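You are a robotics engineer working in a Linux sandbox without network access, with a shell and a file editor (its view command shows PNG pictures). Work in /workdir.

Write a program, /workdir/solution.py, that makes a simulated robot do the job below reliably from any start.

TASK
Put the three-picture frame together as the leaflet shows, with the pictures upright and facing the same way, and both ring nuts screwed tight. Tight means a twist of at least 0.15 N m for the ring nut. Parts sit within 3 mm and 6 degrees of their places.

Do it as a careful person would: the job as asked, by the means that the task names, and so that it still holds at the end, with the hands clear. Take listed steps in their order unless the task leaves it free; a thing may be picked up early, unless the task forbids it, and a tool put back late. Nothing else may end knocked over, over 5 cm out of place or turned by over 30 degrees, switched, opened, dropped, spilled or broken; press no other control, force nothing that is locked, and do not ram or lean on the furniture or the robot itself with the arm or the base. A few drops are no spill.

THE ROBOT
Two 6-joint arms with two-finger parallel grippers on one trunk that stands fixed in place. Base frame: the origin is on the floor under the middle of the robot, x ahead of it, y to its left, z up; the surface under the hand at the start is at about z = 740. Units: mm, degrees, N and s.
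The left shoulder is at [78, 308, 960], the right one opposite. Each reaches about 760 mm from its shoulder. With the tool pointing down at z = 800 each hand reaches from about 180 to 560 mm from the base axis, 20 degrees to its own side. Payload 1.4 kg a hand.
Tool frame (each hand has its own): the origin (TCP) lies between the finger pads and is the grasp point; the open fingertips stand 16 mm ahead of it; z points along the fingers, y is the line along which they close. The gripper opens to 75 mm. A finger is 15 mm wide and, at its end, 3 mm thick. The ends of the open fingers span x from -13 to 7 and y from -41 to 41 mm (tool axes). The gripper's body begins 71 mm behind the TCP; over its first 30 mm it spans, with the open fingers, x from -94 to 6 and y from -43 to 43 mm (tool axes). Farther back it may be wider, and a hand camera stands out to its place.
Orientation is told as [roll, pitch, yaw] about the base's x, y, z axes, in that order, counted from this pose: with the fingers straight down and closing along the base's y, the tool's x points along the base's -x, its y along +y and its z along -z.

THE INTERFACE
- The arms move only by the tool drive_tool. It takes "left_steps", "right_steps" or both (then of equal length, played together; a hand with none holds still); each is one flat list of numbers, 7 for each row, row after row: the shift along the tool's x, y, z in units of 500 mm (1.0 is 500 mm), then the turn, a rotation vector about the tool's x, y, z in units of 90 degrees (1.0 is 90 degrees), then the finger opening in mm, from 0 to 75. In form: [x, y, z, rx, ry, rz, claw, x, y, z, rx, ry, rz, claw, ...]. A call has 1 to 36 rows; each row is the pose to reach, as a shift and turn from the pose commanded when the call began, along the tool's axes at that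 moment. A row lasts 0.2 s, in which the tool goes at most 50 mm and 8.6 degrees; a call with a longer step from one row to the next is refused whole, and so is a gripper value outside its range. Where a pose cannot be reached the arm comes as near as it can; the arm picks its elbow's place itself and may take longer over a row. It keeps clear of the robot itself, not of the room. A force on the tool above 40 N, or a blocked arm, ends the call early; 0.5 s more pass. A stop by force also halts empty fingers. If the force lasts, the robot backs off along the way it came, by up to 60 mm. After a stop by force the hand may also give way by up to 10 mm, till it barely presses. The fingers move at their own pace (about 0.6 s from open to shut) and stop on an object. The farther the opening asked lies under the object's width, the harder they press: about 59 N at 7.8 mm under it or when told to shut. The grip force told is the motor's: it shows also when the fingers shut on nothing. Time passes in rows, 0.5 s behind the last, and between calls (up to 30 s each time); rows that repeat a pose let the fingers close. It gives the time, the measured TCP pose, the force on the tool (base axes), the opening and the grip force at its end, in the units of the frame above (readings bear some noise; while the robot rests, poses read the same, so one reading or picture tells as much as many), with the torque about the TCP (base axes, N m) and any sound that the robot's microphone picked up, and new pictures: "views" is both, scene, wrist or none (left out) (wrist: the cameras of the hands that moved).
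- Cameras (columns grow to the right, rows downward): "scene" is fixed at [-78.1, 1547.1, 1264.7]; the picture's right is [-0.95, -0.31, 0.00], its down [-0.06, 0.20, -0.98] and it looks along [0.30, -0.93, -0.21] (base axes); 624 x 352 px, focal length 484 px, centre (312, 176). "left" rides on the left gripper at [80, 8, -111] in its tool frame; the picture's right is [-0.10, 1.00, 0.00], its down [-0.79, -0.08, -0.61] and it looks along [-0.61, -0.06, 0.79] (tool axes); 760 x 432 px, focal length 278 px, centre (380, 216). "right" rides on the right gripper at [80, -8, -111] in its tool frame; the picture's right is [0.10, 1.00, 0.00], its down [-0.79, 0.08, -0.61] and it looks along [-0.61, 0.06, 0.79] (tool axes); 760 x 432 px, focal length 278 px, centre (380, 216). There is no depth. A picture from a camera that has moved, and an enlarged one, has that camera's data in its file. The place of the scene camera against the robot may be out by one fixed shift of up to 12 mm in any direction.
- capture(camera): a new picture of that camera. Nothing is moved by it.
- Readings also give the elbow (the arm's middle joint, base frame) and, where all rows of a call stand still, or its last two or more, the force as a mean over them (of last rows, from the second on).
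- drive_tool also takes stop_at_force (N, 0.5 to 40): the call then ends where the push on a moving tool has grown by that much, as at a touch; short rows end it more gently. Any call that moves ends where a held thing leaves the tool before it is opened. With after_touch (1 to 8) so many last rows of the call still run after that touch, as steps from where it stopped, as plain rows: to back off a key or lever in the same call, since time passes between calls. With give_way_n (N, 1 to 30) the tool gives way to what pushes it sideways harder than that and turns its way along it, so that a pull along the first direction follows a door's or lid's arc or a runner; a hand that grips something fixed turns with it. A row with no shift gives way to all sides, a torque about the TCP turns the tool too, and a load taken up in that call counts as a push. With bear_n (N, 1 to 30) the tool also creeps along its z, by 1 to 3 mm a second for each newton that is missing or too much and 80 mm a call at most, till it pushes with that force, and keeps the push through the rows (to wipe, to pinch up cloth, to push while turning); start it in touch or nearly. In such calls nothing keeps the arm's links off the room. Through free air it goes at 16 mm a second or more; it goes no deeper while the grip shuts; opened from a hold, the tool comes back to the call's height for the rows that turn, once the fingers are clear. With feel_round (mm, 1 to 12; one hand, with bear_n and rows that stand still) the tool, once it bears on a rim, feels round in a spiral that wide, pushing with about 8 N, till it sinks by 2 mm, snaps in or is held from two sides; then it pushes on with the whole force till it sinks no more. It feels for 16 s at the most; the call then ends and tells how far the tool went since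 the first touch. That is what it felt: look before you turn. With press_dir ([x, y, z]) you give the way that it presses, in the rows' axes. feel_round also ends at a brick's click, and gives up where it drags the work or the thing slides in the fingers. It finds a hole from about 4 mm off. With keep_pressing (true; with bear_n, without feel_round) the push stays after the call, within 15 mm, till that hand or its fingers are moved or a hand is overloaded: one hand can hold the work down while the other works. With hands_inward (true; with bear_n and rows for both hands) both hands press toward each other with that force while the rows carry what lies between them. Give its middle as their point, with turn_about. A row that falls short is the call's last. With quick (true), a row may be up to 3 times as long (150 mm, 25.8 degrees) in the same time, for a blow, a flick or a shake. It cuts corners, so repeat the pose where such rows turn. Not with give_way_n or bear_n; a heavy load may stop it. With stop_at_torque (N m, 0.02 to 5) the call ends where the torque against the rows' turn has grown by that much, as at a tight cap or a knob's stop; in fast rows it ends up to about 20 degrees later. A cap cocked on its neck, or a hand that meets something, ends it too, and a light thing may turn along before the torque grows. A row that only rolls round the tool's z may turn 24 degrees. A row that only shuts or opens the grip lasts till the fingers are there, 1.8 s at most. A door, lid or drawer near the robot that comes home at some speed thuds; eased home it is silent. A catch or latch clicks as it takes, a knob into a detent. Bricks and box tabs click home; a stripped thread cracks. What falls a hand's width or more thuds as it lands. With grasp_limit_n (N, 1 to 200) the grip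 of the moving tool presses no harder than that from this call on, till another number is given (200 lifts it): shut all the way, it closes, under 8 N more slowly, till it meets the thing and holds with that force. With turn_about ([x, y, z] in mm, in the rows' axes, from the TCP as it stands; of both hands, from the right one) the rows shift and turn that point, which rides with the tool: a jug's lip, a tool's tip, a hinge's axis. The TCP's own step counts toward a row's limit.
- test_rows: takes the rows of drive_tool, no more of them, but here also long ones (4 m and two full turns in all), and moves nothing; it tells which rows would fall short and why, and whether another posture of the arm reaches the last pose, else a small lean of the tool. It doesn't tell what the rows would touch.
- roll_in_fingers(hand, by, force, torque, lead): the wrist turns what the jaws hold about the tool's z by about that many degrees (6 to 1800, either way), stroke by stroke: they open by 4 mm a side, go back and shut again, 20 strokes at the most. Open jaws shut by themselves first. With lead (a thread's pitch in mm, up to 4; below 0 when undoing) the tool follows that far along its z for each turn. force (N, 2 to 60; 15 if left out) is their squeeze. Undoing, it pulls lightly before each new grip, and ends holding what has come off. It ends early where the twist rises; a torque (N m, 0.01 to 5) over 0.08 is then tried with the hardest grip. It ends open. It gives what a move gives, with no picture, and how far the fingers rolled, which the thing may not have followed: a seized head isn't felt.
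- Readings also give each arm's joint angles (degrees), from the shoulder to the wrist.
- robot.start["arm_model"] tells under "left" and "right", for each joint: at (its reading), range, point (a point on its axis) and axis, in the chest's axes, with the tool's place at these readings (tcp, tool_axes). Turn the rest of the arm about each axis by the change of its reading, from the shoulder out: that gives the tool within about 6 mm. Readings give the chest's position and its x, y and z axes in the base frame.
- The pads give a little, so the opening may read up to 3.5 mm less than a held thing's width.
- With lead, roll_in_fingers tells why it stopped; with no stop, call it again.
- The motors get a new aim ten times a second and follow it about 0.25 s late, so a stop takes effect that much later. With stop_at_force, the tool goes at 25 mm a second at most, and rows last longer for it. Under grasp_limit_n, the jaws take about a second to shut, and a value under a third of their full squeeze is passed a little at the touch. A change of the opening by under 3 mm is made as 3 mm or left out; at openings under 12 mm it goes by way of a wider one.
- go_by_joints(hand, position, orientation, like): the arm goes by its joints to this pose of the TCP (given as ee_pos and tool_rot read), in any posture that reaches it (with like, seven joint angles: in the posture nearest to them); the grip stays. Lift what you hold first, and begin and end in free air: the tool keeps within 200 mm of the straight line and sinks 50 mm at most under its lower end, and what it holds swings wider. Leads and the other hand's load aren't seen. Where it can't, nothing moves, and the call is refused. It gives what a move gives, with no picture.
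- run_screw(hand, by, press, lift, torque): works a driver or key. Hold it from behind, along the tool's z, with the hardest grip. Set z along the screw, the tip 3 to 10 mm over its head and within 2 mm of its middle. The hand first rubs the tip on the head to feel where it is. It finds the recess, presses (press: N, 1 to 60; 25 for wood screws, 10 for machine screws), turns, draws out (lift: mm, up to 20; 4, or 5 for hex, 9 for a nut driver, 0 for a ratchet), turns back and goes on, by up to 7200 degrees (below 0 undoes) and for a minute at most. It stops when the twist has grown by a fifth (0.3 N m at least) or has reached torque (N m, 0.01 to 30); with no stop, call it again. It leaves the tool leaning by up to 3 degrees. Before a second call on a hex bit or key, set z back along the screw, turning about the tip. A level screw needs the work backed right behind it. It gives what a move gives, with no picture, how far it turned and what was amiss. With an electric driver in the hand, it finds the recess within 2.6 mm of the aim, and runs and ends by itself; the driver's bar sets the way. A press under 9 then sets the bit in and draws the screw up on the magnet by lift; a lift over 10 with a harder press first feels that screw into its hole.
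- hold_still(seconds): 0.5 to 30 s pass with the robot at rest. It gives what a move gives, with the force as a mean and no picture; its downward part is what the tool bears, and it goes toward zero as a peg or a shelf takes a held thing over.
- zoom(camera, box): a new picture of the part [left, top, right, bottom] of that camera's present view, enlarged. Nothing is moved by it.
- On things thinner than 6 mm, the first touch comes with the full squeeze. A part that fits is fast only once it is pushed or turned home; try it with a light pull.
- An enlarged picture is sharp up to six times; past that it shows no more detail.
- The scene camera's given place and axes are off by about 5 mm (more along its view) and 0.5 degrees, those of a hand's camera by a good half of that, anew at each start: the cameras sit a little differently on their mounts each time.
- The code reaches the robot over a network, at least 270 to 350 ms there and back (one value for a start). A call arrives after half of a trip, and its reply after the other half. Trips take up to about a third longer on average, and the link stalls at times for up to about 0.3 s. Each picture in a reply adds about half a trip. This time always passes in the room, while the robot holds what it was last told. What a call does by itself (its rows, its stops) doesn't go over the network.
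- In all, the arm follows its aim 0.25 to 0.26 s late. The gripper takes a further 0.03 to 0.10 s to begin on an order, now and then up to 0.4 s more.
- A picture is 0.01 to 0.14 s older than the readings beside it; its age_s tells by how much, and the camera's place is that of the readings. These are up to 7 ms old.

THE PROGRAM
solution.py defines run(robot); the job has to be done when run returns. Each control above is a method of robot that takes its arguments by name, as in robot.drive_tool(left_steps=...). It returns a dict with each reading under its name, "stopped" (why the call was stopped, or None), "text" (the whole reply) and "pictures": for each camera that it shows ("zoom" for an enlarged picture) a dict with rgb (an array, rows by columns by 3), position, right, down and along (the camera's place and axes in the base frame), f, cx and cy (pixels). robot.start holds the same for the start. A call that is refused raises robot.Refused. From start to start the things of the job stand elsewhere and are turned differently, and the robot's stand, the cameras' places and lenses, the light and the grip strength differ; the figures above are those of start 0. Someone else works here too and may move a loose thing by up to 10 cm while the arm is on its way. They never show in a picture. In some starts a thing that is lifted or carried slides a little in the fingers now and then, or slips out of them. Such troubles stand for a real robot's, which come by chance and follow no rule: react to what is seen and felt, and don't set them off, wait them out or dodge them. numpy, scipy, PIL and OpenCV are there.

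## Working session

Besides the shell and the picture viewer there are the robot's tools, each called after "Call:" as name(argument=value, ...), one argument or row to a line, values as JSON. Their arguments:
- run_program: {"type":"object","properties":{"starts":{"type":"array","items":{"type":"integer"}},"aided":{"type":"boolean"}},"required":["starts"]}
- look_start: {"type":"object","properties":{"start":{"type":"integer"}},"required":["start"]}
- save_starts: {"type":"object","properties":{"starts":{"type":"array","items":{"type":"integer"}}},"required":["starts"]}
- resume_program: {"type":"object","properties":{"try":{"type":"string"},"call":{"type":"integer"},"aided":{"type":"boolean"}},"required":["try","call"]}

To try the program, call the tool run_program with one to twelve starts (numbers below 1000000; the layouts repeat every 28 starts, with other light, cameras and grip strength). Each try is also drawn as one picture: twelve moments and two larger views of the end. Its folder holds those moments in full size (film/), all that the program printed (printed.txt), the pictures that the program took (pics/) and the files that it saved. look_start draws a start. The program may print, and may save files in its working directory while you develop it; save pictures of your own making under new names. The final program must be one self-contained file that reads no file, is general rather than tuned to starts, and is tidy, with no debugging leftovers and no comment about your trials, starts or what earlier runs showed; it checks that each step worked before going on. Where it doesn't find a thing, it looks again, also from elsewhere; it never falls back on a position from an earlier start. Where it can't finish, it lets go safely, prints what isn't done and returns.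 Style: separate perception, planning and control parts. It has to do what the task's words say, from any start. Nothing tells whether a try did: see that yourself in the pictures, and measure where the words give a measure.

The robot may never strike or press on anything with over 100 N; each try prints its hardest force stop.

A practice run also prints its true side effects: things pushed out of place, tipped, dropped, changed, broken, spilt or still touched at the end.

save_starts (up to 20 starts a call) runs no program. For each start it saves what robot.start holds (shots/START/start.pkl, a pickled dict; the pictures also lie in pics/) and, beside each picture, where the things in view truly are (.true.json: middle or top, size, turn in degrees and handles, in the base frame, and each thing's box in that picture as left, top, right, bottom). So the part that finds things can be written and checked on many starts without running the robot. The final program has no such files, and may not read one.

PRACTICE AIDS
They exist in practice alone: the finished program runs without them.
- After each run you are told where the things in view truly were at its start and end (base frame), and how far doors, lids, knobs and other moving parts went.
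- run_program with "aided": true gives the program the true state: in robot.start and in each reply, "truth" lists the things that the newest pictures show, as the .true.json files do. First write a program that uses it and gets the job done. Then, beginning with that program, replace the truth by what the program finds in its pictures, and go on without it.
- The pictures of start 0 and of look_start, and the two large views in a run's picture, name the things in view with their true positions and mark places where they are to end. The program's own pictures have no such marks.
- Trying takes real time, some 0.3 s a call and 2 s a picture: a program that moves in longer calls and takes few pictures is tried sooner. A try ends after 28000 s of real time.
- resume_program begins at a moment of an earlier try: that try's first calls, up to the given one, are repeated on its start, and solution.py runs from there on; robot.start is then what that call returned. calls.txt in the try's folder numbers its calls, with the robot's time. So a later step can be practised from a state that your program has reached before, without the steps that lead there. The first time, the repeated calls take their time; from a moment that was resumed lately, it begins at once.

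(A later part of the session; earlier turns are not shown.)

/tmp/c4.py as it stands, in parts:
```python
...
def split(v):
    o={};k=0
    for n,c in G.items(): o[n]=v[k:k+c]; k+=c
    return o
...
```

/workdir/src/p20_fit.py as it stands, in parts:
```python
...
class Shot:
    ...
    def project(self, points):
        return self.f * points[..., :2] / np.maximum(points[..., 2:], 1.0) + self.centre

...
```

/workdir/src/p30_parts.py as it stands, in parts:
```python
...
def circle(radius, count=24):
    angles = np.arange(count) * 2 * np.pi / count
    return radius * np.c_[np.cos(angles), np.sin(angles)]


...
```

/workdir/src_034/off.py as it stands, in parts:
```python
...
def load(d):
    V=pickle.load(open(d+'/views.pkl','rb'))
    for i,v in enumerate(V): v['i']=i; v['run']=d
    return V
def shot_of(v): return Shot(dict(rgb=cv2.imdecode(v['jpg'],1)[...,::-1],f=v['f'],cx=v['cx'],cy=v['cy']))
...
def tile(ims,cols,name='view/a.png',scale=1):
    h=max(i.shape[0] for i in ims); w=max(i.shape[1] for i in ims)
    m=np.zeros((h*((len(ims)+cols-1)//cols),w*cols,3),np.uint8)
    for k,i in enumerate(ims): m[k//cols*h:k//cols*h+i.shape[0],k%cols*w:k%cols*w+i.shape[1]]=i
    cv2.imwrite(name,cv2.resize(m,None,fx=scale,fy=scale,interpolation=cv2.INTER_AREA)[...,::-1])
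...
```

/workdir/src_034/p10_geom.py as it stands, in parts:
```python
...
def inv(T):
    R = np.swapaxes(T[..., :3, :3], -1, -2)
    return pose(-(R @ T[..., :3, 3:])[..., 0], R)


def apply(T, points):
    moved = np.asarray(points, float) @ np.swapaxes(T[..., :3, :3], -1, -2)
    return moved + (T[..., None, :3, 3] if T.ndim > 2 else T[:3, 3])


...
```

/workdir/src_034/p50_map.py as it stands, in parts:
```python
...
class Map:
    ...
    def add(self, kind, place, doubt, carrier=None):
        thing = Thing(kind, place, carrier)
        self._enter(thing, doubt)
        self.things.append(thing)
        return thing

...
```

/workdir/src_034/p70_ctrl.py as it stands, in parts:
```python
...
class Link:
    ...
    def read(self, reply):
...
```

```bash
cd /workdir && cat nt; cat src/dev_base.py src/dev_truth.py src/dev_full.py; ls runs | tail -12; W=170 ./nt 035_start1 | sed -n '/head rail DONE\|DONE.*head/,$p' | head -150
```

```text
#!/bin/bash
for d in "$@"; do echo "== $d"; grep -v '^  v.*\] sd' runs/$d/notes.txt | cut -c1-${W:-130}; done
import pickle, traceback, time
np.set_printoptions(precision=2, suppress=True, linewidth=200)
VIEWS = []; NOTES = []
def note(*a):
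    NOTES.append(' '.join(str(x) for x in a))
_fit = Eye.fit
def fit_logged(self, shot, body, shape=None, *a, **k):
    seen, _, doubt = self.world.expect(body, self.hand); bl = self.world.blockers(self.hand, body); t0 = time.process_time()
    f = _fit(self, shot, body, shape, *a, **k)
    name = 'fingers' if isinstance(body, Hand) else body.kind.name
    if not hasattr(shot, 'jpg'): shot.jpg = cv2.imencode('.jpg', shot.rgb[..., ::-1], [1, 97, cv2.IMWRITE_JPEG_SAMPLING_FACTOR, cv2.IMWRITE_JPEG_SAMPLING_FACTOR_444])[1]
    VIEWS.append(dict(jpg=shot.jpg, f=shot.f, cx=shot.centre[0] + .5, cy=shot.centre[1] + .5, name=name, side=self.hand.side, expected=seen, doubt=doubt, blockers=bl,
                      seen=f.seen, support=f.support, found=f.found, opening=self.hand.opening, camera=self.hand.camera, reading=self.hand.reading.copy(), call=CALLS[0]))
    note('  v%d' % (len(VIEWS) - 1), self.hand.side[0], name, 'z%.1f' % (shot.f / 278), 'sup %.2f' % f.support, f.pieces, '' if f.found else 'LOST', offset(seen, f.seen), 'sd', np.sqrt(np.diag(doubt)).round(1), '%.1fs' % (time.process_time() - t0))
    return f
Eye.fit = fit_logged
CALLS = [0]; TRUTH = {}
_call = Link.call
def call_logged(self, control, **k):
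    CALLS[0] += 1
    r = _call(self, control, **k)
    if r.get('truth'): TRUTH['last'] = r['truth']
    if r.get('stopped'): note('STOP', CALLS[0], r['stopped'][:110])
    for key in r:
        if not key.startswith(('left_', 'right_', 'chest', 'time', 'text', 'truth', 'pictures', 'stopped')) and 'allow' not in key and key != 'taken' and control != 'zoom': note('KEY', CALLS[0], key, str(r[key])[:150])
    return r
Link.call = call_logged
def dump():
    pickle.dump(VIEWS, open('views.pkl', 'wb')); open('notes.txt', 'w').write('\n'.join(NOTES) + '\n')
def truths(robot):
    T = {}
    for t in robot.start['truth']: T.setdefault(t['name'], []).append(t)
    return T
def true_pose(t, kind, sign=1):
    return pose(t['centre']) @ turn(2, t['yaw'] + 90) @ turn(1, sign * t['tilt']) @ pose(-kind.middle)
LOG = []
_send = Arm.send
def send_logged(self, poses, jaws=None, **options):
    r = _send(self, poses, jaws, **options); s = self.side
    LOG.append(dict(call=CALLS[0], side=s, cmd=self.commanded.copy(), q=self.hand.reading.copy(), F=r[s + '_force'], M=r[s + '_moment'], w=r[s + '_grip_width'], g=r[s + '_gripper_force'], t=r['time']))
    return r
Arm.send = send_logged
_dump = dump
def dump():
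    _dump(); pickle.dump(LOG, open('log.pkl', 'wb'))
np.set_printoptions(formatter={'float_kind': lambda x: '%.2f' % x})
def note(*a): NOTES.append(' '.join('%.2f' % x if isinstance(x, float) else str(x) for x in a))
def truth_survey(w):
    seen = {}
    for h in w.hands: w.park(h); w.calibrate(h)
    for h in w.hands:
        for x, y in ((450, 260), (520, 60)):
            w.go(h, w.planner.viewpoint(h, np.array([x, -SENSE[h.side] * y, 750.]), 400, room=150)); w.eyes[h].shoot()
            for t in TRUTH['last']: seen[t['name'], tuple(t['centre'])] = t
        w.park(h)
    W = w.world; w.posts, w.nuts, w.cards, w.trays = [], [], {}, []
    for (n, c), t in seen.items():
        if n == 'foot rail': w.foot = W.add(FOOT, shift(c[0], c[1], RAIL_TOP), spread(2, 2, .3, .1, .1, .5))
        flat = spread(2, 2, .3, .3, .3, 3)
        if n == 'grooved post': w.posts.append(W.add(POST, true_pose(t, POST), flat)); W.add(COLLAR, np.eye(4), 1e-4 * np.eye(6), w.posts[-1])
        if n.endswith('picture'): w.cards[n.split()[1]] = o = W.add(CARD, true_pose(t, CARD), flat); W.add(STAND, np.eye(4), 1e-4 * np.eye(6), o)
        if n == 'head rail': w.head = W.add(HEAD, true_pose(t, HEAD) @ turn(2, 0), flat)
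        if n == 'ring nut': w.nuts.append(W.add(NUT, true_pose(t, NUT, -1) @ turn(2, 180), spread([2] * 3, [4] * 3)))
        if n.endswith('tray'): w.trays.append(W.add(TRAY, shift(c[0], c[1], TABLE) @ turn(2, t['yaw'] + 90), np.eye(6)))
        if n == 'frame post tray':
            for y in (-40, 50): W.add(PEG, shift(70, y, 5), np.eye(6), w.trays[-1])
        if n == 'picture frame leaflet': W.add(Kind('leaflet', None, [((-70, -215, 0), (70, 215, 270))]), shift(c[0], c[1], TABLE) @ turn(2, t['yaw'] + 90), np.eye(6))
def truth_of(name, near):
    c = [t for t in TRUTH.get('last', []) if t['name'] == name]
    t = min(c, key=lambda t: np.linalg.norm(np.array(t['centre']) - near)) if c else None
    return t and (t['centre'], t['yaw'], t['tilt'])
import copy
class _P(pickle.Pickler):
    def persistent_id(self, o):
        if isinstance(o, Kind): return ('kind', o.name, o.bounds)
        if o is ROBOT[0]: return ('robot',)
        if isinstance(o, type) and globals().get(o.__name__) is o: return ('class', o.__name__)
class _U(pickle.Unpickler):
    def persistent_load(self, p):
        if p[0] == 'robot': return ROBOT[0]
        if p[0] == 'class': return globals()[p[1]]
        return next((k for k in globals().values() if isinstance(k, Kind) and k.name == p[1]), None) or Kind(p[1], None, p[2])
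ROBOT = [None]
def checkpoint(w, name):
    ROBOT[0] = w.link.robot; note('CHECKPOINT', name, 'call', CALLS[0])
    with open(name + '.pkl', 'wb') as f: _P(f).dump((w, CALLS[0]))
def restore(robot, blob):
    import io, base64, zlib
    ROBOT[0] = robot; w, CALLS[0] = _U(io.BytesIO(zlib.decompress(base64.b64decode(blob)))).load(); return w
SCORE = [0]
NAMES = {'foot rail': 'foot rail', 'leaflet': 'leaflet', 'tray': 'tray', 'head rail': 'head rail', 'post': 'grooved post', 'picture': ' picture', 'ring nut': 'ring nut'}
def note_discovery(hand, kind, shot, ground, fit, fits, seen, blockers):
    shot.jpg = cv2.imencode('.jpg', shot.rgb[..., ::-1], [1, 97, cv2.IMWRITE_JPEG_SAMPLING_FACTOR, cv2.IMWRITE_JPEG_SAMPLING_FACTOR_444])[1]
    VIEWS.append(dict(jpg=shot.jpg, f=shot.f, cx=shot.centre[0] + .5, cy=shot.centre[1] + .5, name=kind.name, side=hand.side, expected=inv(hand.camera) @ ground @ CLUES[kind].rests[0], doubt=np.eye(6), blockers=blockers,
                      seen=fit.seen, support=fit.support, found=True, opening=hand.opening, camera=hand.camera, reading=hand.reading.copy(), call=CALLS[0], ground=ground))
    tr = [t for t in TRUTH.get('last', []) if t['name'].endswith(NAMES[kind.name])]
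    t = min(tr, key=lambda t: np.hypot(*(ground[:2, 3] - t['centre'][:2]))) if tr else None
    note('D v%d' % (len(VIEWS) - 1), hand.side[0], kind.name, 'score %.2f' % SCORE[0], '' if fit.found else 'LOST', 'sup', np.sort([f.support for f in fits])[::-1][:3], fit.pieces, 'at %d,%d' % tuple(ground[:2, 3]),
         'tilt %.0f' % tilt_of(seen), 'dz %.0f' % (seen[2, 3] - ground[2, 3]), 'true %.0f' % np.hypot(*(ground[:2, 3] - t['centre'][:2])) if t else '')
ALL = {}
_call2 = Link.call
def call_truth(self, control, **k):
    r = _call2(self, control, **k)
    for t in r.get('truth') or []: ALL[t['name'], tuple(t['centre'])] = t
    return r
Link.call = call_truth
def report(w):
    for th in w.world.things:
        if th.kind.name in NAMES:
            c = apply(th.pose, th.kind.middle); tr = [t for t in ALL.values() if t['name'].endswith(NAMES[th.kind.name])]
            t = min(tr, key=lambda t: np.hypot(*(c[:2] - t['centre'][:2]))) if tr else None
            if t: note('R', th.kind.name, c - t['centre'], 'yaw %.0f' % wrap(yaw_of(th.pose) - t['yaw'] - 90, 180), 'tilt %.0f/%d' % (tilt_of(th.pose), t['tilt']), t['name'][:14] if th.kind is CARD else '', '%.0f' % th.hue if th.kind is CARD else '')
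            else: note('R', th.kind.name, c, yaw_of(th.pose))
    note('R missing', [k.name for k in w.missing()])

_run = run
def step_done(job, name):
    note('DONE c%d' % CALLS[0], 't%d' % LOG[-1]['t'], name); checkpoint(job, 'c%d' % CALLS[0]); NOTES.pop(); dump_notes()
def on_trouble(job): pass
def dump_notes(): open('notes.txt', 'w').write('\n'.join(NOTES) + '\n')
def run(robot):
    try: _run(robot)
    except Exception: traceback.print_exc(); note('CRASH', traceback.format_exc()[-300:])
    finally: dump()
034_start2
034_start4
034_start6
034_start7
035_start1
035_start10
035_start12
035_start14
035_start3
035_start5
035_start8
035_start9
DONE c421 t711 the head rail
D v430 l ring nut score 0.73  sup [0.89 0.89 0.89] 47 at 550,100 tilt 0 dz -5 true 4
move ring nut 1.11 left lean 119 16.00 [487.56 260.79 756.29] False
  near [0.24 -0.17 0.56 0.03 0.08 -0.09]
take ring nut left miss [0.01 0.31 0.32 0.02 0.07 -0.13] width 14.60
put down 5 [0.96 -0.93 0.49]
move ring nut 0.29 left lean 73 24.00 [474.71 -222.92 868.02] True
  near [0.59 -0.44 -1.30 0.13 0.04 -0.10]
take ring nut left miss [-1.45 -1.34 -1.15 0.30 -0.21 0.00] width 22.60
  view [0.41 -0.90 -0.10] [228.53 132.70 -111.58] q [49.81 46.30 78.23 -11.79 80.43 -6.34]
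  level [0.17 0.27 0.04] [-0.13 0.38 -0.41 -0.29 -0.29 0.06]
  aim 0 seen [-2.63 1.43] h 10.1 [0.28 0.07 0.61]
      trim [-0.09 0.73 -0.79 0.00 0.00 0.00] [-0.04 0.49 -0.07 -0.01 -0.05 0.04]
  aim 1      [0.40 0.00] h 3.1 [0.15 0.41 0.72]
      trim [0.03 -0.48 0.06 0.00 0.00 0.00] [-0.06 0.19 -0.06 -0.27 0.00 0.03]
  aim 2      [1.12 -0.18] h 7.3 [0.23 -0.13 0.77]
      trim [0.06 -0.22 0.24 0.00 0.00 0.00] [-0.03 -0.12 -0.12 0.18 -0.08 0.04]
  aim 3 seen [0.37 -0.27] h 9.5 [0.16 -0.36 0.74]
  PECK c462 [-0.20 0.14 -4.93]
  nut at [-0.01 -0.48 -4.94 -0.29 0.42 0.66]
NUT ON [-0.05 -141.10 91.30] ([466.0, -221.0, 887.0], 34.0, 0)
DONE c468 t797 putting on the right ring nut
swing right 100.00 -80.00 10.00
  nut z 91.37 slip 0 1 ([466.0, -221.0, 887.0], 34.0, 0) ([465.0, -80.0, 856.0], 90.0, 0)
  nut z 91.34 slip 0 1 ([466.0, -221.0, 887.0], 34.0, 0) ([465.0, -80.0, 856.0], 90.0, 0)
  nut z 91.27 slip -1 1 ([466.0, -221.0, 887.0], 34.0, 0) ([465.0, -80.0, 856.0], 90.0, 0)
    twist -80.00 0.04 15.80
  nut z 90.98 slip 27 1 ([465.0, -221.0, 887.0], -120.0, 0) ([465.0, -80.0, 856.0], 90.0, 0)
    twist -80.00 0.08 15.60
  nut z 90.66 slip 1 1 ([465.0, -221.0, 886.0], 61.0, 0) ([465.0, -80.0, 856.0], 90.0, 0)
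    twist -80.00 0.06 15.60
  nut z 90.31 slip 0 1 ([465.0, -221.0, 886.0], -119.0, 0) ([465.0, -80.0, 856.0], 90.0, 0)
    twist -80.00 0.12 15.60
  nut z 89.95 slip 0 1 ([465.0, -221.0, 885.0], 61.0, 0) ([465.0, -80.0, 856.0], 90.0, 0)
    twist -80.00 0.10 15.60
  nut z 89.59 slip 2 1 ([466.0, -221.0, 885.0], -116.0, 0) ([465.0, -80.0, 856.0], 90.0, 0)
    twist -80.00 0.05 15.40
  nut z 89.20 slip 2 1 ([466.0, -221.0, 885.0], 65.0, 0) ([465.0, -80.0, 856.0], 90.0, 0)
    twist -80.00 0.07 15.40
  nut z 88.81 slip 3 1 ([466.0, -221.0, 884.0], -112.0, 0) ([465.0, -80.0, 856.0], 90.0, 0)
    twist -80.00 0.06 15.00
  nut z 88.42 slip 4 1 ([465.0, -221.0, 884.0], 72.0, 0) ([465.0, -80.0, 856.0], 90.0, 0)
    twist -80.00 0.10 15.00
  nut z 88.03 slip 4 1 ([465.0, -221.0, 883.0], -104.0, 0) ([465.0, -80.0, 856.0], 90.0, 0)
    twist -80.00 0.10 15.00
  nut z 87.64 slip 1 1 ([465.0, -221.0, 883.0], 77.0, 0) ([465.0, -80.0, 856.0], 90.0, 0)
DONE c548 t1056 running down the right ring nut
D v510 l ring nut score 0.68  sup [0.86 0.86 0.86] 50 at 610,202 tilt 25 dz 2 true 13
move ring nut 1.21 left lean 94 17.88 [369.17 -12.23 751.22] False
  near [-1.75 4.17 1.41 3.21 0.82 0.57]
  near [1.12 -1.06 0.59 0.79 -0.02 0.27]
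take ring nut left miss [0.42 6.77 -3.01 -0.69 -0.24 0.18] width 0.00
TROUBLE c562 the ring nut is not in the fingers
ORIENT left False 0.71 33 True
ORIENT left [444.00 -90.00] 0.77 16 True
ORIENT left [444.00 -90.00] 0.77 16 True
D v516 l leaflet score 0.85  sup [0.99] 20 at 750,-60 tilt 2 dz -0 
D v517 l ring nut score 0.52  sup [0.84 0.82 0.78] 44 at 625,202 tilt 32 dz -2 true 15
D v519 l tray score 0.98  sup [0.96] 53 at 470,250 tilt 0 dz 1 true 8
ORIENT right False 0.72 20 True
ORIENT right [444.00 -104.00] 0.47 37 False
ORIENT right False 0.72 20 True
D v528 r tray score 0.86  sup [0.99] 35 at 460,-420 tilt 1 dz -0 true 18
D v536 l ring nut score 0.56  sup [0.86 0.86 0.86] 48 at 625,205 tilt 32 dz 2 true 12
move ring nut 1.34 left lean 93 17.88 [495.68 258.32 756.02] False
  near [-2.68 3.23 2.50 -1.38 -0.14 -0.14]
  near [-0.67 -3.12 -2.30 0.22 0.15 0.19]
  near [-0.87 -0.13 -1.26 -0.09 0.13 0.26]
take ring nut left miss [-0.07 -2.68 -2.93 0.20 0.23 0.31] width 14.20
put down 5 [-1.32 -0.58 0.28]
move ring nut 0.33 left lean 73 24.00 [445.69 53.01 868.09] True
  near [-0.82 -0.71 -0.34 0.46 -0.03 0.18]
take ring nut left miss [-1.65 -1.13 -0.62 -0.03 -0.12 -0.12] width 22.80
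  view [0.15 -0.99 -0.09] [233.71 97.17 -138.16] q [15.75 18.27 119.31 -4.97 33.28 -33.87]
  level [0.26 0.17 0.06] [-0.05 0.15 -0.46 0.25 -0.25 -0.12]
  aim 0 seen [-1.35 -1.01] h 9.2 [0.24 -0.11 0.06]
      trim [-0.18 0.26 -0.13 0.00 0.00 0.00] [0.06 -0.03 0.19 0.33 -0.01 -0.25]
  aim 1      [-1.67 0.10] h 6.5 [-0.08 0.14 0.09]
      trim [-0.05 0.00 -0.32 0.00 0.00 0.00] [-0.15 0.07 0.01 -0.25 0.01 0.04]
  aim 2      [1.23 0.87] h 8.3 [0.32 -0.06 0.30]
      trim [0.15 0.00 0.12 0.00 0.00 0.00] [0.06 -0.05 -0.15 0.28 0.00 0.03]
  aim 3 seen [-2.22 3.51] h 9.1 [0.27 0.04 0.32]
      trim [0.38 0.81 -0.86 0.00 0.00 0.00] [-0.07 0.17 0.12 -0.35 0.02 0.03]
  aim 4 seen [0.42 -0.10] h 6.4 [0.32 -0.38 0.01]
  PECK c633 [-0.51 0.15 -4.61]
  nut at [-0.01 -0.40 -4.39 -1.18 -0.03 0.13]
KEY 636 heard thud
TROUBLE c639 the ring nut has not stayed on the rod
ORIENT left False 0.67 29 True
ORIENT left False 0.67 29 True
D v583 l leaflet score 0.78  sup [0.99] 20 at 750,-60 tilt 2 dz -1 
D v584 l tray score 0.68  sup [0.98] 34 at 560,240 tilt 1 dz -2 true 95
D v585 l ring nut score 0.40 LOST sup [0.24 0.24 0.24] 43 at 442,307 tilt 9 dz -1 true 388
D v586 l ring nut score 0.36 LOST sup [0.31 0.26 0.24] 46 at 436,214 tilt 8 dz -1 true 295
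D v587 l ring nut score 0.32 LOST sup [0.31 0.30 0.29] 37 at 598,31 tilt 18 dz 0 true 230
D v588 l ring nut score 0.31 LOST sup [0.28 0.26 0.26] 28 at 649,163 tilt 26 dz 3 true 349
D v589 l ring nut score 0.31 LOST sup [0.29 0.29 0.25] 47 at 457,292 tilt 9 dz -4 true 375
D v590 l ring nut score 0.28 LOST sup [0.52 0.51 0.42] 33 at 388,217 tilt 5 dz -0 true 295
D v593 l ring nut score 0.40  sup [0.61 0.59 0.56] 30 at 517,13 tilt 16 dz 9 true 151
D v594 l ring nut score 0.35 LOST sup [0.28 0.27 0.26] 43 at 439,220 tilt 15 dz 0 true 301
D v595 l ring nut score 0.35 LOST sup [0.39 0.33 0.23] 21 at 652,235 tilt 21 dz 1 true 404
D v596 l ring nut score 0.35 LOST sup [0.31 0.28 0.25] 42 at 442,301 tilt 8 dz -1 true 382
D v597 l ring nut score 0.32 LOST sup [0.31 0.30 0.26] 47 at 370,223 tilt 3 dz 1 true 302
D v598 l ring nut score 0.30 LOST sup [0.29 0.29 0.28] 44 at 388,310 tilt 7 dz -2 true 388
D v599 l ring nut score 0.26 LOST sup [0.31 0.28 0.26] 44 at 463,304 tilt 10 dz -0 true 388
D v600 l ring nut score 0.25 LOST sup [0.24 0.23 0.23] 40 at 613,133 tilt 10 dz 2 true 303
D v604 l ring nut score 0.49 LOST sup [0.37 0.29 0.24] 40 at 652,175 tilt 17 dz 0 true 360
D v605 l ring nut score 0.48 LOST sup [0.30 0.30 0.29] 38 at 622,130 tilt 17 dz 4 true 307
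D v606 l ring nut score 0.40 LOST sup [0.30 0.30 0.29] 27 at 520,16 tilt 11 dz -3 true 156
D v607 l ring nut score 0.38 LOST sup [0.36 0.26 0.25] 42 at 538,-2 tilt 15 dz 8 true 161
D v608 l ring nut score 0.35 LOST sup [0.26 0.26 0.26] 47 at 457,307 tilt 9 dz -0 true 390
D v609 l ring nut score 0.32 LOST sup [0.32 0.32 0.28] 44 at 436,211 tilt 9 dz 1 true 292
D v610 l ring nut score 0.31 LOST sup [0.34 0.30 0.29] 44 at 553,-17 tilt 9 dz 5 true 168
D v611 l ring nut score 0.26 LOST sup [0.31 0.30 0.29] 44 at 457,214 tilt 10 dz -2 true 298
ORIENT right False 0.69 20 True
ORIENT right False 0.69 20 True
D v615 r ring nut score 0.62 LOST sup [0.33 0.33 0.33] 43 at 448,301 tilt 14 dz 8 true 383
D v616 r ring nut score 0.60 LOST sup [0.30 0.30 0.25] 41 at 544,-410 tilt 8 dz 1 true 205
D v617 r ring nut score 0.59 LOST sup [0.34 0.29 0.29] 43 at 385,316 tilt 3 dz -0 true 394
D v618 r ring nut score 0.55 LOST sup [0.31 0.25 0.25] 41 at 547,-431 tilt 12 dz 2 true 225
D v619 r ring nut score 0.52 LOST sup [0.37 0.34 0.30] 38 at 379,226 tilt 10 dz -1 true 304
D v620 r ring nut score 0.52 LOST sup [0.37 0.32 0.30] 46 at 448,220 tilt 8 dz 2 true 303
D v621 r ring nut score 0.50 LOST sup [0.38 0.36 0.35] 41 at 658,-305 tilt 7 dz 2 true 210
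D v622 r ring nut score 0.49 LOST sup [0.33 0.30 0.25] 37 at 550,-467 tilt 7 dz 6 true 260
D v625 r tray score 0.98  sup [0.98] 36 at 470,-420 tilt 1 dz 1 true 28
D v626 r ring nut score 0.64 LOST sup [0.33 0.33 0.31] 35 at 460,-482 tilt 18 dz 6 true 261
D v627 r ring nut score 0.63 LOST sup [0.32 0.29 0.28] 40 at 457,-434 tilt 16 dz 1 true 213
D v628 r ring nut score 0.60 LOST sup [0.36 0.35 0.35] 31 at 559,-479 tilt 14 dz -7 true 275
D v629 r ring nut score 0.58 LOST sup [0.44 0.30 0.30] 39 at 553,-428 tilt 10 dz -0 true 225
D v630 r ring nut score 0.57 LOST sup [0.27 0.24 0.24] 33 at 355,-431 tilt 9 dz -1 true 237
D v631 r ring nut score 0.55 LOST sup [0.32 0.30 0.29] 46 at 358,-494 tilt 11 dz 1 true 293
D v632 r ring nut score 0.53 LOST sup [0.31 0.30 0.20] 34 at 457,-455 tilt 16 dz -3 true 234
D v633 r ring nut score 0.44 LOST sup [0.24 0.23 0.22] 38 at 556,-458 tilt 9 dz 1 true 254
D v637 r ring nut score 0.61 LOST sup [0.29 0.28 0.27] 42 at 547,-419 tilt 11 dz 3 true 214
D v638 r ring nut score 0.59 LOST sup [0.38 0.33 0.33] 28 at 553,-476 tilt 28 dz 8 true 270
D v639 r ring nut score 0.50 LOST sup [0.42 0.36 0.30] 40 at 454,-491 tilt 25 dz -2 true 270
D v640 r ring nut score 0.49 LOST sup [0.23 0.21 0.20] 37 at 550,-446 tilt 8 dz 0 true 241
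D v641 r ring nut score 0.49 LOST sup [0.30 0.29 0.25] 44 at 454,-419 tilt 16 dz 6 true 198
D v645 l ring nut score 0.50 LOST sup [0.27 0.27 0.26] 45 at 571,-62 tilt 7 dz 4 true 176
D v646 l ring nut score 0.35 LOST sup [0.34 0.30 0.29] 32 at 529,-8 tilt 8 dz 1 true 150
D v647 l ring nut score 0.33  sup [0.65 0.56 0.42] 26 at 511,13 tilt 14 dz 1 true 147
D v648 l ring nut score 0.32 LOST sup [0.27 0.24 0.22] 42 at 628,127 tilt 12 dz -2 true 310
D v649 l ring nut score 0.32 LOST sup [0.19 0.18 0.15] 47 at 649,184 tilt 12 dz 3 true 364
D v650 l ring nut score 0.28 LOST sup [0.36 0.35 0.33] 45 at 451,208 tilt 14 dz -1 true 291
D v652 l ring nut score 0.59 LOST sup [0.34 0.31 0.30] 42 at 448,214 tilt 8 dz 3 true 297
D v653 l ring nut score 0.49 LOST sup [0.36 0.34 0.32] 42 at 454,304 tilt 4 dz 3 true 386
D v654 l ring nut score 0.46 LOST sup [0.33 0.30 0.29] 41 at 376,217 tilt 10 dz -2 true 296
D v655 l ring nut score 0.41 LOST sup [0.31 0.27 0.24] 45 at 382,307 tilt 6 dz -2 true 385
D v656 l ring nut score 0.31 LOST sup [0.28 0.28 0.27] 42 at 433,307 tilt 3 dz -3 true 387
D v657 l ring nut score 0.25 LOST sup [0.27 0.26 0.25] 45 at 367,235 tilt 12 dz 2 true 314
```

```bash
cd /workdir && sed -n '626,642p' runs/035_start1/calls.txt | cut -c1-220; grep -n -A22 'aim 3 seen \[-2.22' runs/035_start1/notes.txt | cut -c1-170; cat src/off.py | head -50; ls runs/035_start1 runs/035_start1/film
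```

```text
626 1213.2 s drive_tool
627 1215.9 s drive_tool
628 1216.4 s zoom
629 1217.2 s zoom
630 1220.3 s drive_tool
631 1220.8 s zoom
632 1221.6 s zoom
633 1223.4 s drive_tool
634 1223.8 s zoom
635 1224.7 s zoom
636 1227.0 s drive_tool
637 1228.9 s drive_tool
638 1229.3 s zoom
639 1230.2 s zoom
640 1232.3 s drive_tool
641 1233.9 s drive_tool
642 1238.5 s drive_tool
828:  aim 3 seen [-2.22 3.51] h 9.1 [0.27 0.04 0.32]
829-      trim [0.38 0.81 -0.86 0.00 0.00 0.00] [-0.07 0.17 0.12 -0.35 0.02 0.03]
830-  v563 l foot rail z1.6 sup 0.44 11 LOST [5.55 0.95 -0.81 0.10 -0.48 0.94] sd [1.70 1.00 1.40 0.30 0.40 0.40] 0.1s
831-  v564 l head rail z1.6 sup 0.44 25 LOST [1.87 1.36 0.24 0.05 -0.51 0.12] sd [1.60 0.90 1.40 0.30 0.50 0.40] 0.1s
832-  v565 l ring nut z1.6 sup 0.77 42  [2.90 0.02 0.21 0.17 -4.46 -1.91] sd [0.80 0.20 0.40 0.40 1.10 2.70] 0.0s
833-  v566 r foot rail z3.8 sup 0.65 11  [0.74 0.50 -0.98 0.37 0.21 -0.05] sd [1.70 0.70 1.30 0.30 0.40 0.30] 0.1s
834-  v567 r head rail z3.8 sup 0.41 47 LOST [-0.99 -1.38 1.61 -0.28 1.53 -0.63] sd [1.60 0.70 1.30 0.30 0.40 0.30] 0.2s
835-  v568 r ring nut z3.8 sup 0.92 19  [1.44 -2.46 0.22 0.23 -3.52 -0.01] sd [0.60 1.80 1.00 0.60 1.10 2.80] 0.0s
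836-  aim 4 seen [0.42 -0.10] h 6.4 [0.32 -0.38 0.01]
837-  PECK c633 [-0.51 0.15 -4.61]
838-  v569 l foot rail z1.7 sup 0.50 13 LOST [3.96 1.39 -0.46 0.11 -0.44 1.00] sd [2.10 1.50 1.70 0.30 0.50 0.40] 0.1s
839-  v570 l head rail z1.7 sup 0.50 22 LOST [0.13 -1.60 -1.21 -0.04 1.40 0.02] sd [2.00 1.40 1.70 0.30 0.50 0.40] 0.1s
840-  v571 l ring nut z1.7 sup 0.76 42  [2.72 0.04 0.36 0.21 -4.34 -2.96] sd [0.80 0.20 0.30 0.40 1.10 2.70] 0.0s
841-  v572 r foot rail z3.8 sup 0.76 9  [1.10 0.37 -0.24 -0.00 -0.03 -0.08] sd [1.70 1.00 1.30 0.30 0.40 0.40] 0.2s
842-  v573 r head rail z3.8 sup 0.32 50 LOST [4.26 1.47 -1.99 -0.42 0.49 -0.23] sd [1.70 0.70 1.30 0.30 0.40 0.40] 0.2s
843-  v574 r ring nut z3.8 sup 0.67 18  [0.51 1.17 -0.47 0.35 -4.01 0.21] sd [1.00 1.90 1.20 0.60 1.20 2.80] 0.1s
844-  nut at [-0.01 -0.40 -4.39 -1.18 -0.03 0.13]
845-KEY 636 heard thud
846-  v575 l foot rail z2.1 sup 0.45 6 LOST [0.07 -0.04 0.04 0.01 -0.12 0.01] sd [2.00 1.30 1.70 0.30 0.40 0.40] 0.1s
847-  v576 l head rail z2.1 sup 0.29 28 LOST [-0.05 0.50 -1.47 -0.18 -0.03 0.09] sd [1.90 1.10 1.70 0.30 0.50 0.40] 0.1s
848-  v577 l ring nut z2.1 sup 0.16 34 LOST [-1.00 2.04 -5.15 1.03 -0.52 3.33] sd [1.00 1.70 1.60 2.00 2.00 10.00] 0.1s
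849-  v578 r foot rail z3.8 sup 0.76 9  [1.17 0.64 -0.81 0.26 0.14 -0.09] sd [1.70 0.70 1.30 0.30 0.40 0.40] 0.0s
850-  v579 r head rail z3.8 sup 0.38 50 LOST [3.54 1.22 -2.86 -0.52 0.59 -0.54] sd [1.70 0.70 1.30 0.30 0.40 0.40] 0.3s
import sys,pickle,glob
exec(''.join(open(f).read() for f in sorted(glob.glob('/workdir/src/p[0-9]*.py'))))
np.set_printoptions(precision=2,suppress=True,linewidth=200)
def load(d):
    V=pickle.load(open(d+'/views.pkl','rb'))
    for i,v in enumerate(V): v['i']=i; v['run']=d
    return V
def shot_of(v): return Shot(dict(rgb=cv2.imdecode(v['jpg'],1)[...,::-1],f=v['f'],cx=v['cx'],cy=v['cy']))
def shape_of(v):
    if v['name']=='fingers': return finger_shape(v['opening'])
    return next(k for k in globals().values() if isinstance(k,Kind) and k.name==v['name']).shape
def draw(shot,shape,seen,bl,img=None,col=(0,255,0)):
    if img is None: img=np.ascontiguousarray(shot.rgb).copy()
    for e in shot.project(apply(seen,visible_pieces(shape,seen,shot,bl,8)[0])):
        cv2.line(img,tuple(np.rint(e[0]*16).astype(int)),tuple(np.rint(e.mean(0)*16).astype(int)),col,1,cv2.LINE_AA,4)
    return img
def tile(ims,cols,name='view/a.png',scale=1):
    h=max(i.shape[0] for i in ims); w=max(i.shape[1] for i in ims)
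    m=np.zeros((h*((len(ims)+cols-1)//cols),w*cols,3),np.uint8)
    for k,i in enumerate(ims): m[k//cols*h:k//cols*h+i.shape[0],k%cols*w:k%cols*w+i.shape[1]]=i
    cv2.imwrite(name,cv2.resize(m,None,fx=scale,fy=scale,interpolation=cv2.INTER_AREA)[...,::-1])
def picture(V,i,expected=False,plain=False):
    v=V[i]; sh=shot_of(v); img=np.ascontiguousarray(sh.rgb).copy()
    for u in V:
        if u['call']==v['call'] and not plain:
            if expected: draw(sh,shape_of(u),u['expected'],u['blockers'],img,(255,0,255))
            draw(sh,shape_of(u),u['seen'],u['blockers'],img,(0,255,0) if u['found'] else (255,0,0))
    img=np.ascontiguousarray(img[::-1,::-1]); cv2.putText(img,'v%d'%i,(4,18),0,.6,(255,0,255),2); return img
def bundle(make,G,free,views,rounds=3,give=1.0,tight=0.3):
    G=dict(G); nf=len(free)
    for it in range(rounds):
        H=np.zeros((nf,nf)); b=np.zeros(nf); tot=[]; sup=[]
        for v in views:
            sh=make(G,v); shs=[make({**G,k:G[k]+1e-3},v) for k in free]
            shot=v.setdefault('shot',None) or shot_of(v); v['shot']=shot; S=v.get('spread',np.eye(6)*25)
            f=refine(sh,v['seen'],shot,v['blockers'],S,v.get('prior',v['seen']),(give,0.5)); v['seen']=seen=f.seen; sup.append(f.support); v['support']=f.support
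            pc,ti=visible_pieces(sh,seen,shot,v['blockers'])
            if len(pc)<8: continue
            ends=shot.project(apply(seen,pc)); n=outward(ends); per=shot.f/apply(seen,pc.mean(1))[:,2]
            wh,st=edge_candidates(shot,ends,ti,int(np.clip(2*np.median(per),3,30))); noise=np.hypot(.35,.08*per)
            w=st*np.exp(-.5*(wh/((5 if it<rounds-2 else 3)*noise[:,None]))**2); k=w.argmax(1); i=np.arange(len(k)); r=wh[i,k]; w=w[i,k]/noise**2
            J=np.zeros((len(r),nf+6)); J[:,-6:]=pixel_jacobian(shot,seen,pc.mean(1),n)
            for j,s2 in enumerate(shs):
                p2,_=visible_pieces(s2,seen,shot,v['blockers'])
                if len(p2)==len(pc): J[:,j]=np.clip(((shot.project(apply(seen,p2)).mean(1)-ends.mean(1))*n).sum(1)/1e-3,-30,30)
            tot.append(np.sqrt((w*r*r/per**2).sum()/w.sum()))
            A=J.T@(w[:,None]*J); c=J.T@(w*r); Si=np.linalg.inv(S); K=np.linalg.inv(A[-6:,-6:]+Si); c6=c[-6:]+Si@offset(seen,v.get('prior',seen))
            H+=A[:-6,:-6]-A[:-6,-6:]@K@A[-6:,:-6]; b+=c[:-6]-A[:-6,-6:]@K@c6
        H+=np.eye(nf)*tight; x=np.linalg.solve(H,b); sd=np.sqrt(np.diag(np.linalg.inv(H)))
        for j,k in enumerate(free): G[k]+=x[j]
runs/035_start1:
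c152.pkl
c202.pkl
c259.pkl
c295.pkl
c335.pkl
c372.pkl
c421.pkl
c468.pkl
c50.pkl
c548.pkl
c94.pkl
calls.txt
film
film.png
log.pkl
notes.txt
pics
printed.txt
solution.py
views.pkl

runs/035_start1/film:
00_0s.png
01_54s.png
02_125s.png
03_214s.png
04_335s.png
05_518s.png
06_805s.png
07_1001s.png
08_1232s.png
09_1517s.png
10_1968s.png
11_2353s.png
```

```bash
cd /workdir && sed -n 50,80p src/off.py; python3 src/off.py -p runs/035_start1 565 568 571 574 577 580
```

```text
        for j,k in enumerate(free): G[k]+=x[j]
        if it in(0,rounds-1): print('rms mm %.3f sup %.3f'%(np.mean(tot),np.mean(sup)),' '.join('%s=%.2f(%.2f)'%(k,G[k],sd[j]) for j,k in enumerate(free)))
    return G
if __name__=='__main__' and sys.argv[0].endswith('off.py'):
    a=sys.argv[1:]; flags=[x for x in a if x[0]=='-']; a=[x for x in a if x[0]!='-']; V=load(a[0]); ids=[int(x) for x in a[1:]]
    tile([picture(V,i,'-e' in flags,'-p' in flags) for i in ids],1 if len(ids)==1 else 2 if len(ids)<=4 else 3,scale=1 if len(ids)==1 else 0.9 if len(ids)<=4 else 0.62)
```

View /workdir/view/a.png

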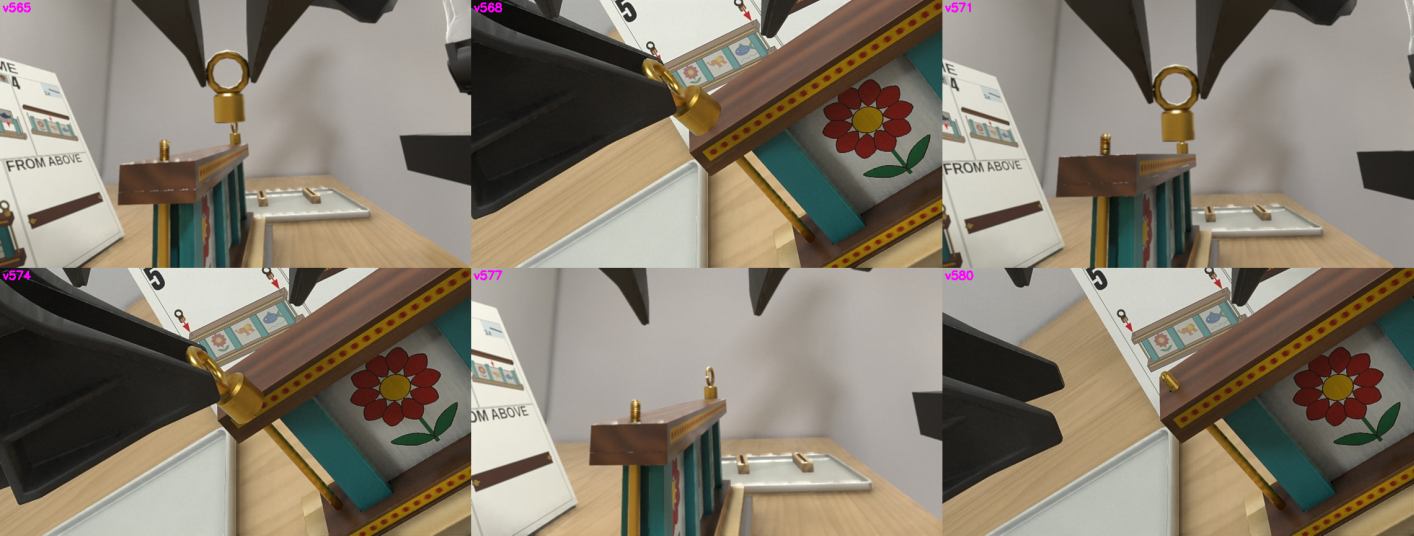

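```bash
cd /workdir && cat > dev/t1.py <<'EOF'
exec(open('/workdir/src/off.py').read().split("if __name__")[0])
V=load('runs/035_start1')
ids=[]; seen=set()
for v in V:
    if 640<v['call']<760 and v['f']<300 and v['call'] not in seen:
        seen.add(v['call']); sh=shot_of(v); px=sh.project(apply(inv(v['camera']),[(396,-78,750)]))[0]
        print(v['i'],v['call'],v['side'],px,v['camera'][:3,3]); ids.append(v['i'])
ims=[]
for i in ids[:6]:
    v=V[i]; sh=shot_of(v); img=np.ascontiguousarray(sh.rgb).copy(); px=sh.project(apply(inv(v['camera']),[(396,-78,750)]))[0]
    cv2.circle(img,tuple(px.astype(int)),25,(255,0,255),1); ims.append(img[::-1,::-1])
tile(ims,2,scale=0.9)
EOF
python3 dev/t1.py; W=170 ./nt 035_start12 | grep -v '^D v.*LOST' | sed -n '/DONE.*head/,$p' | grep -v 'trim\|twist\|nut z' | head -120
```

```text
581 645 left [275.16  86.42] [ 233.77  113.74 1090.99]
591 655 left [104.5  112.41] [ 209.96  349.3  1112.07]
601 665 left [52.75 19.64] [ 238.27  289.17 1062.61]
612 676 right [375.96  50.78] [ 231.23 -117.88 1091.03]
623 686 right [567.74 100.36] [ 204.91 -352.11 1109.08]
634 697 right [582.95  -3.48] [ 236.22 -292.87 1064.4 ]
642 705 left [161.72 107.88] [ 333.38  241.84 1043.73]
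651 713 left [113.27 165.34] [ 177.76  472.02 1046.41]
659 722 left [-64.19  -7.28] [ 327.4   308.69 1036.14]
670 733 right [508.81  46.35] [ 332.1  -247.55 1045.37]
681 742 right [585.73 141.27] [ 173.97 -474.62 1046.72]
692 752 right [667.38 -33.18] [ 322.15 -315.42 1038.49]
DONE c526 t879 the head rail
D v538 l ring nut score 0.81  sup [0.90 0.90 0.90] 47 at 619,193 tilt 0 dz 0 true 11
move ring nut 1.15 left lean 147 16.00 [407.62 -137.02 751.11] False
  near [2.28 -0.25 1.10 -0.26 0.20 0.19]
take ring nut left miss [-2.15 -0.54 -0.64 -0.25 -0.36 0.18] width 15.40
put down 5 [1.36 -2.60 -0.44]
move ring nut 0.34 right lean 73 24.00 [509.33 -280.56 867.90] True
  near [0.13 4.28 -0.83 -0.61 0.64 -0.27]
  near [0.72 -0.86 1.11 -0.08 0.39 0.34]
KEY 555 the right forearm leant on something, up to 7 N 
take ring nut right miss [-0.80 12.34 -9.45 -3.01 0.54 -0.45]
TROUBLE c555 the fingers do not get around the ring nut
KEY 556 the right forearm leant on something, up to 7 N 
KEY 557 the right forearm leant on something, up to 6 N 
KEY 558 the right forearm leant on something, up to 6 N 
ORIENT left False 0.90 28 True
ORIENT left False 0.90 28 True
D v549 l leaflet score 0.72  sup [0.99] 13 at 830,-110 tilt 1 dz -1 
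D v550 l tray score 0.75  sup [0.99] 30 at 510,220 tilt 0 dz 1 true 27
D v551 l ring nut score 0.80  sup [0.89 0.89 0.89] 43 at 403,-149 tilt 0 dz -5 true 8
D v552 l ring nut score 0.70  sup [0.93 0.93 0.92] 21 at 622,43 tilt 3 dz -2 true 24
D v569 l ring nut score 0.95  sup [0.89 0.88 0.88] 42 at 625,49 tilt 0 dz -6 true 18
ORIENT right False 0.88 30 True
ORIENT right False 0.88 30 True
D v575 r tray score 0.94  sup [0.97] 48 at 480,-450 tilt 1 dz 0 true 16
D v583 r ring nut score 0.69  sup [0.87 0.86 0.86] 49 at 406,-152 tilt 1 dz -6 true 5
move ring nut 0.80 right lean 73 24.00 [508.04 -281.57 867.96] True
  near [0.35 -0.39 0.28 0.06 0.26 0.38]
KEY 600 the right forearm leant on something, up to 7 N 
take ring nut right miss [-0.64 11.75 -9.24 -2.90 0.46 -0.76]
TROUBLE c600 the fingers do not get around the ring nut
KEY 601 the right forearm leant on something, up to 6 N 
KEY 602 the right forearm leant on something, up to 7 N 
KEY 603 the right forearm leant on something, up to 7 N 
ORIENT left False 0.82 33 True
ORIENT left False 0.82 33 True
D v588 l leaflet score 0.78  sup [0.99] 13 at 830,-110 tilt 1 dz -0 
D v589 l tray score 0.81  sup [0.99] 30 at 510,230 tilt 0 dz 1 true 22
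D v590 l ring nut score 0.82  sup [0.90 0.90 0.90] 43 at 406,-146 tilt 0 dz -5 true 7
D v591 l ring nut score 0.67  sup [0.97 0.96 0.95] 20 at 622,46 tilt 3 dz -3 true 22
D v608 l ring nut score 0.94  sup [0.89 0.88 0.88] 42 at 625,49 tilt 0 dz -6 true 18
ORIENT right False 0.89 30 True
ORIENT right False 0.89 30 True
D v614 r tray score 0.94  sup [0.98] 49 at 490,-450 tilt 1 dz -0 true 10
D v622 r ring nut score 0.72  sup [0.82 0.82 0.82] 48 at 403,-152 tilt 1 dz -6 true 8
move ring nut 0.99 right lean 105 16.00 [406.29 -137.99 751.40] False
  near [-0.08 0.61 -0.38 0.33 0.11 -0.02]
take ring nut right miss [0.09 0.57 0.07 -0.02 0.33 0.01] width 15.60
put down 5 [-0.09 0.16 -0.92]
move ring nut 0.98 right lean 105 16.00 [406.29 -137.99 751.40] False
  near [0.23 0.88 -1.32 0.03 0.43 0.08]
take ring nut right miss [-0.53 -0.39 -0.53 0.30 0.26 0.04] width 15.60
put down 5 [0.55 -0.04 -1.11]
move ring nut 0.98 right lean 105 16.00 [406.29 -137.99 751.40] False
  near [-0.52 0.89 -1.29 -0.04 0.59 -0.23]
take ring nut right miss [-0.44 0.21 -0.28 0.38 0.34 -0.17] width 15.40
put down 5 [-0.15 0.16 -1.14]
move ring nut 0.97 right lean 105 16.00 [406.29 -137.99 751.40] False
  near [-1.11 0.95 0.88 -0.01 0.31 -0.11]
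take ring nut right miss [-1.23 0.17 -0.52 0.23 0.12 -0.11] width 15.40
put down 5 [0.40 0.43 -0.95]
move ring nut 1.00 right lean 105 16.00 [406.29 -137.99 751.40] False
  near [-0.40 1.07 0.50 0.18 0.10 -0.22]
take ring nut right miss [-1.69 -1.87 -0.49 0.37 -0.02 -0.20] width 15.40
put down 5 [1.31 0.01 -0.83]
TROUBLE c714 no way was found to take the ring nut
ORIENT left False 0.81 34 True
ORIENT left False 0.81 34 True
D v650 l leaflet score 0.71  sup [0.99] 13 at 830,-110 tilt 1 dz 0 
D v651 l tray score 0.77  sup [0.93] 31 at 510,220 tilt 1 dz 5 true 27
D v652 l ring nut score 0.79  sup [0.89 0.89 0.89] 43 at 403,-143 tilt 0 dz -4 true 11
D v653 l ring nut score 0.74  sup [0.90 0.90 0.90] 23 at 622,43 tilt 3 dz -3 true 24
D v672 l ring nut score 0.93  sup [0.89 0.89 0.89] 43 at 625,46 tilt 0 dz -6 true 20
ORIENT right False 0.86 34 True
ORIENT right False 0.86 34 True
D v678 r tray score 0.96  sup [0.98] 48 at 480,-450 tilt 0 dz -1 true 16
D v686 r ring nut score 0.74  sup [0.81 0.81 0.81] 49 at 406,-149 tilt 1 dz -6 true 7
move ring nut 0.98 right lean 105 16.00 [404.82 -138.74 751.44] False
  near [-0.90 0.14 -0.52 0.03 0.22 -0.11]
take ring nut right miss [-0.93 -0.10 -0.36 0.24 0.05 -0.16] width 15.40
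put down 5 [-0.46 -0.78 -0.72]
move ring nut 0.98 right lean 105 16.00 [404.82 -138.74 751.44] False
  near [-0.38 1.65 -0.38 -0.07 0.52 -0.40]
take ring nut right miss [-0.81 -0.54 -1.08 0.30 0.37 -0.40] width 15.40
put down 5 [1.22 0.69 -0.92]
move ring nut 0.97 right lean 105 16.00 [404.82 -138.74 751.44] False
  near [-0.81 -0.63 -0.38 0.34 0.09 -0.12]
take ring nut right miss [-0.05 -0.48 -0.62 0.12 0.23 -0.14] width 15.40
put down 5 [1.28 -0.33 -1.11]
move ring nut 0.97 right lean 105 16.00 [404.82 -138.74 751.44] False
  near [-0.41 -0.51 -1.13 -0.05 0.17 -0.17]
take ring nut right miss [0.02 -0.55 -0.05 0.26 -0.02 -0.11] width 15.60
put down 5 [0.20 0.00 -0.97]
move ring nut 0.97 right lean 105 16.00 [404.82 -138.74 751.44] False
  near [-0.11 0.84 -0.07 0.07 0.31 -0.33]
take ring nut right miss [-0.35 -0.38 -0.09 0.32 0.20 -0.32] width 15.60
put down 5 [-0.52 -0.87 -0.92]
TROUBLE c829 no way was found to take the ring nut
ORIENT left False 0.84 18 True
ORIENT left False 0.84 18 True
D v714 l leaflet score 0.78  sup [0.99] 12 at 830,-110 tilt 1 dz -0 
D v715 l tray score 0.79  sup [0.95] 30 at 500,220 tilt 0 dz -0 true 20
D v716 l ring nut score 0.79  sup [0.89 0.89 0.89] 43 at 400,-146 tilt 0 dz -4 true 10
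D v717 l ring nut score 0.75  sup [0.91 0.91 0.89] 22 at 619,43 tilt 1 dz -6 true 26
D v720 l ring nut score 0.39  sup [0.62 0.59 0.37] 18 at 409,289 tilt 12 dz -2 true 322
D v733 l leaflet score 0.94  sup [0.99] 33 at 820,-90 tilt 4 dz -2 
D v734 l ring nut score 0.96  sup [0.91 0.91 0.90] 43 at 625,46 tilt 0 dz -5 true 20
ORIENT right False 0.87 35 True
ORIENT right False 0.87 35 True
D v740 r tray score 0.96  sup [0.98] 49 at 480,-450 tilt 0 dz -1 true 16
D v748 r ring nut score 0.73  sup [0.86 0.83 0.83] 50 at 403,-152 tilt 1 dz -6 true 8
move ring nut 0.97 right lean 105 16.00 [404.68 -138.87 751.46] False
  near [0.88 0.45 1.25 0.01 -0.43 0.09]
take ring nut right miss [1.19 -0.05 0.00 -0.27 -0.22 0.12] width 15.60
put down 5 [-1.15 -0.87 -1.13]
move ring nut 0.99 right lean 105 16.00 [404.68 -138.87 751.46] False
  near [0.20 1.89 1.25 -0.15 0.68 -0.06]
take ring nut right miss [-0.51 -0.24 -1.26 0.08 0.52 -0.06] width 15.60
put down 5 [0.86 0.13 -0.92]
move ring nut 0.98 right lean 105 16.00 [404.68 -138.87 751.46] False
```

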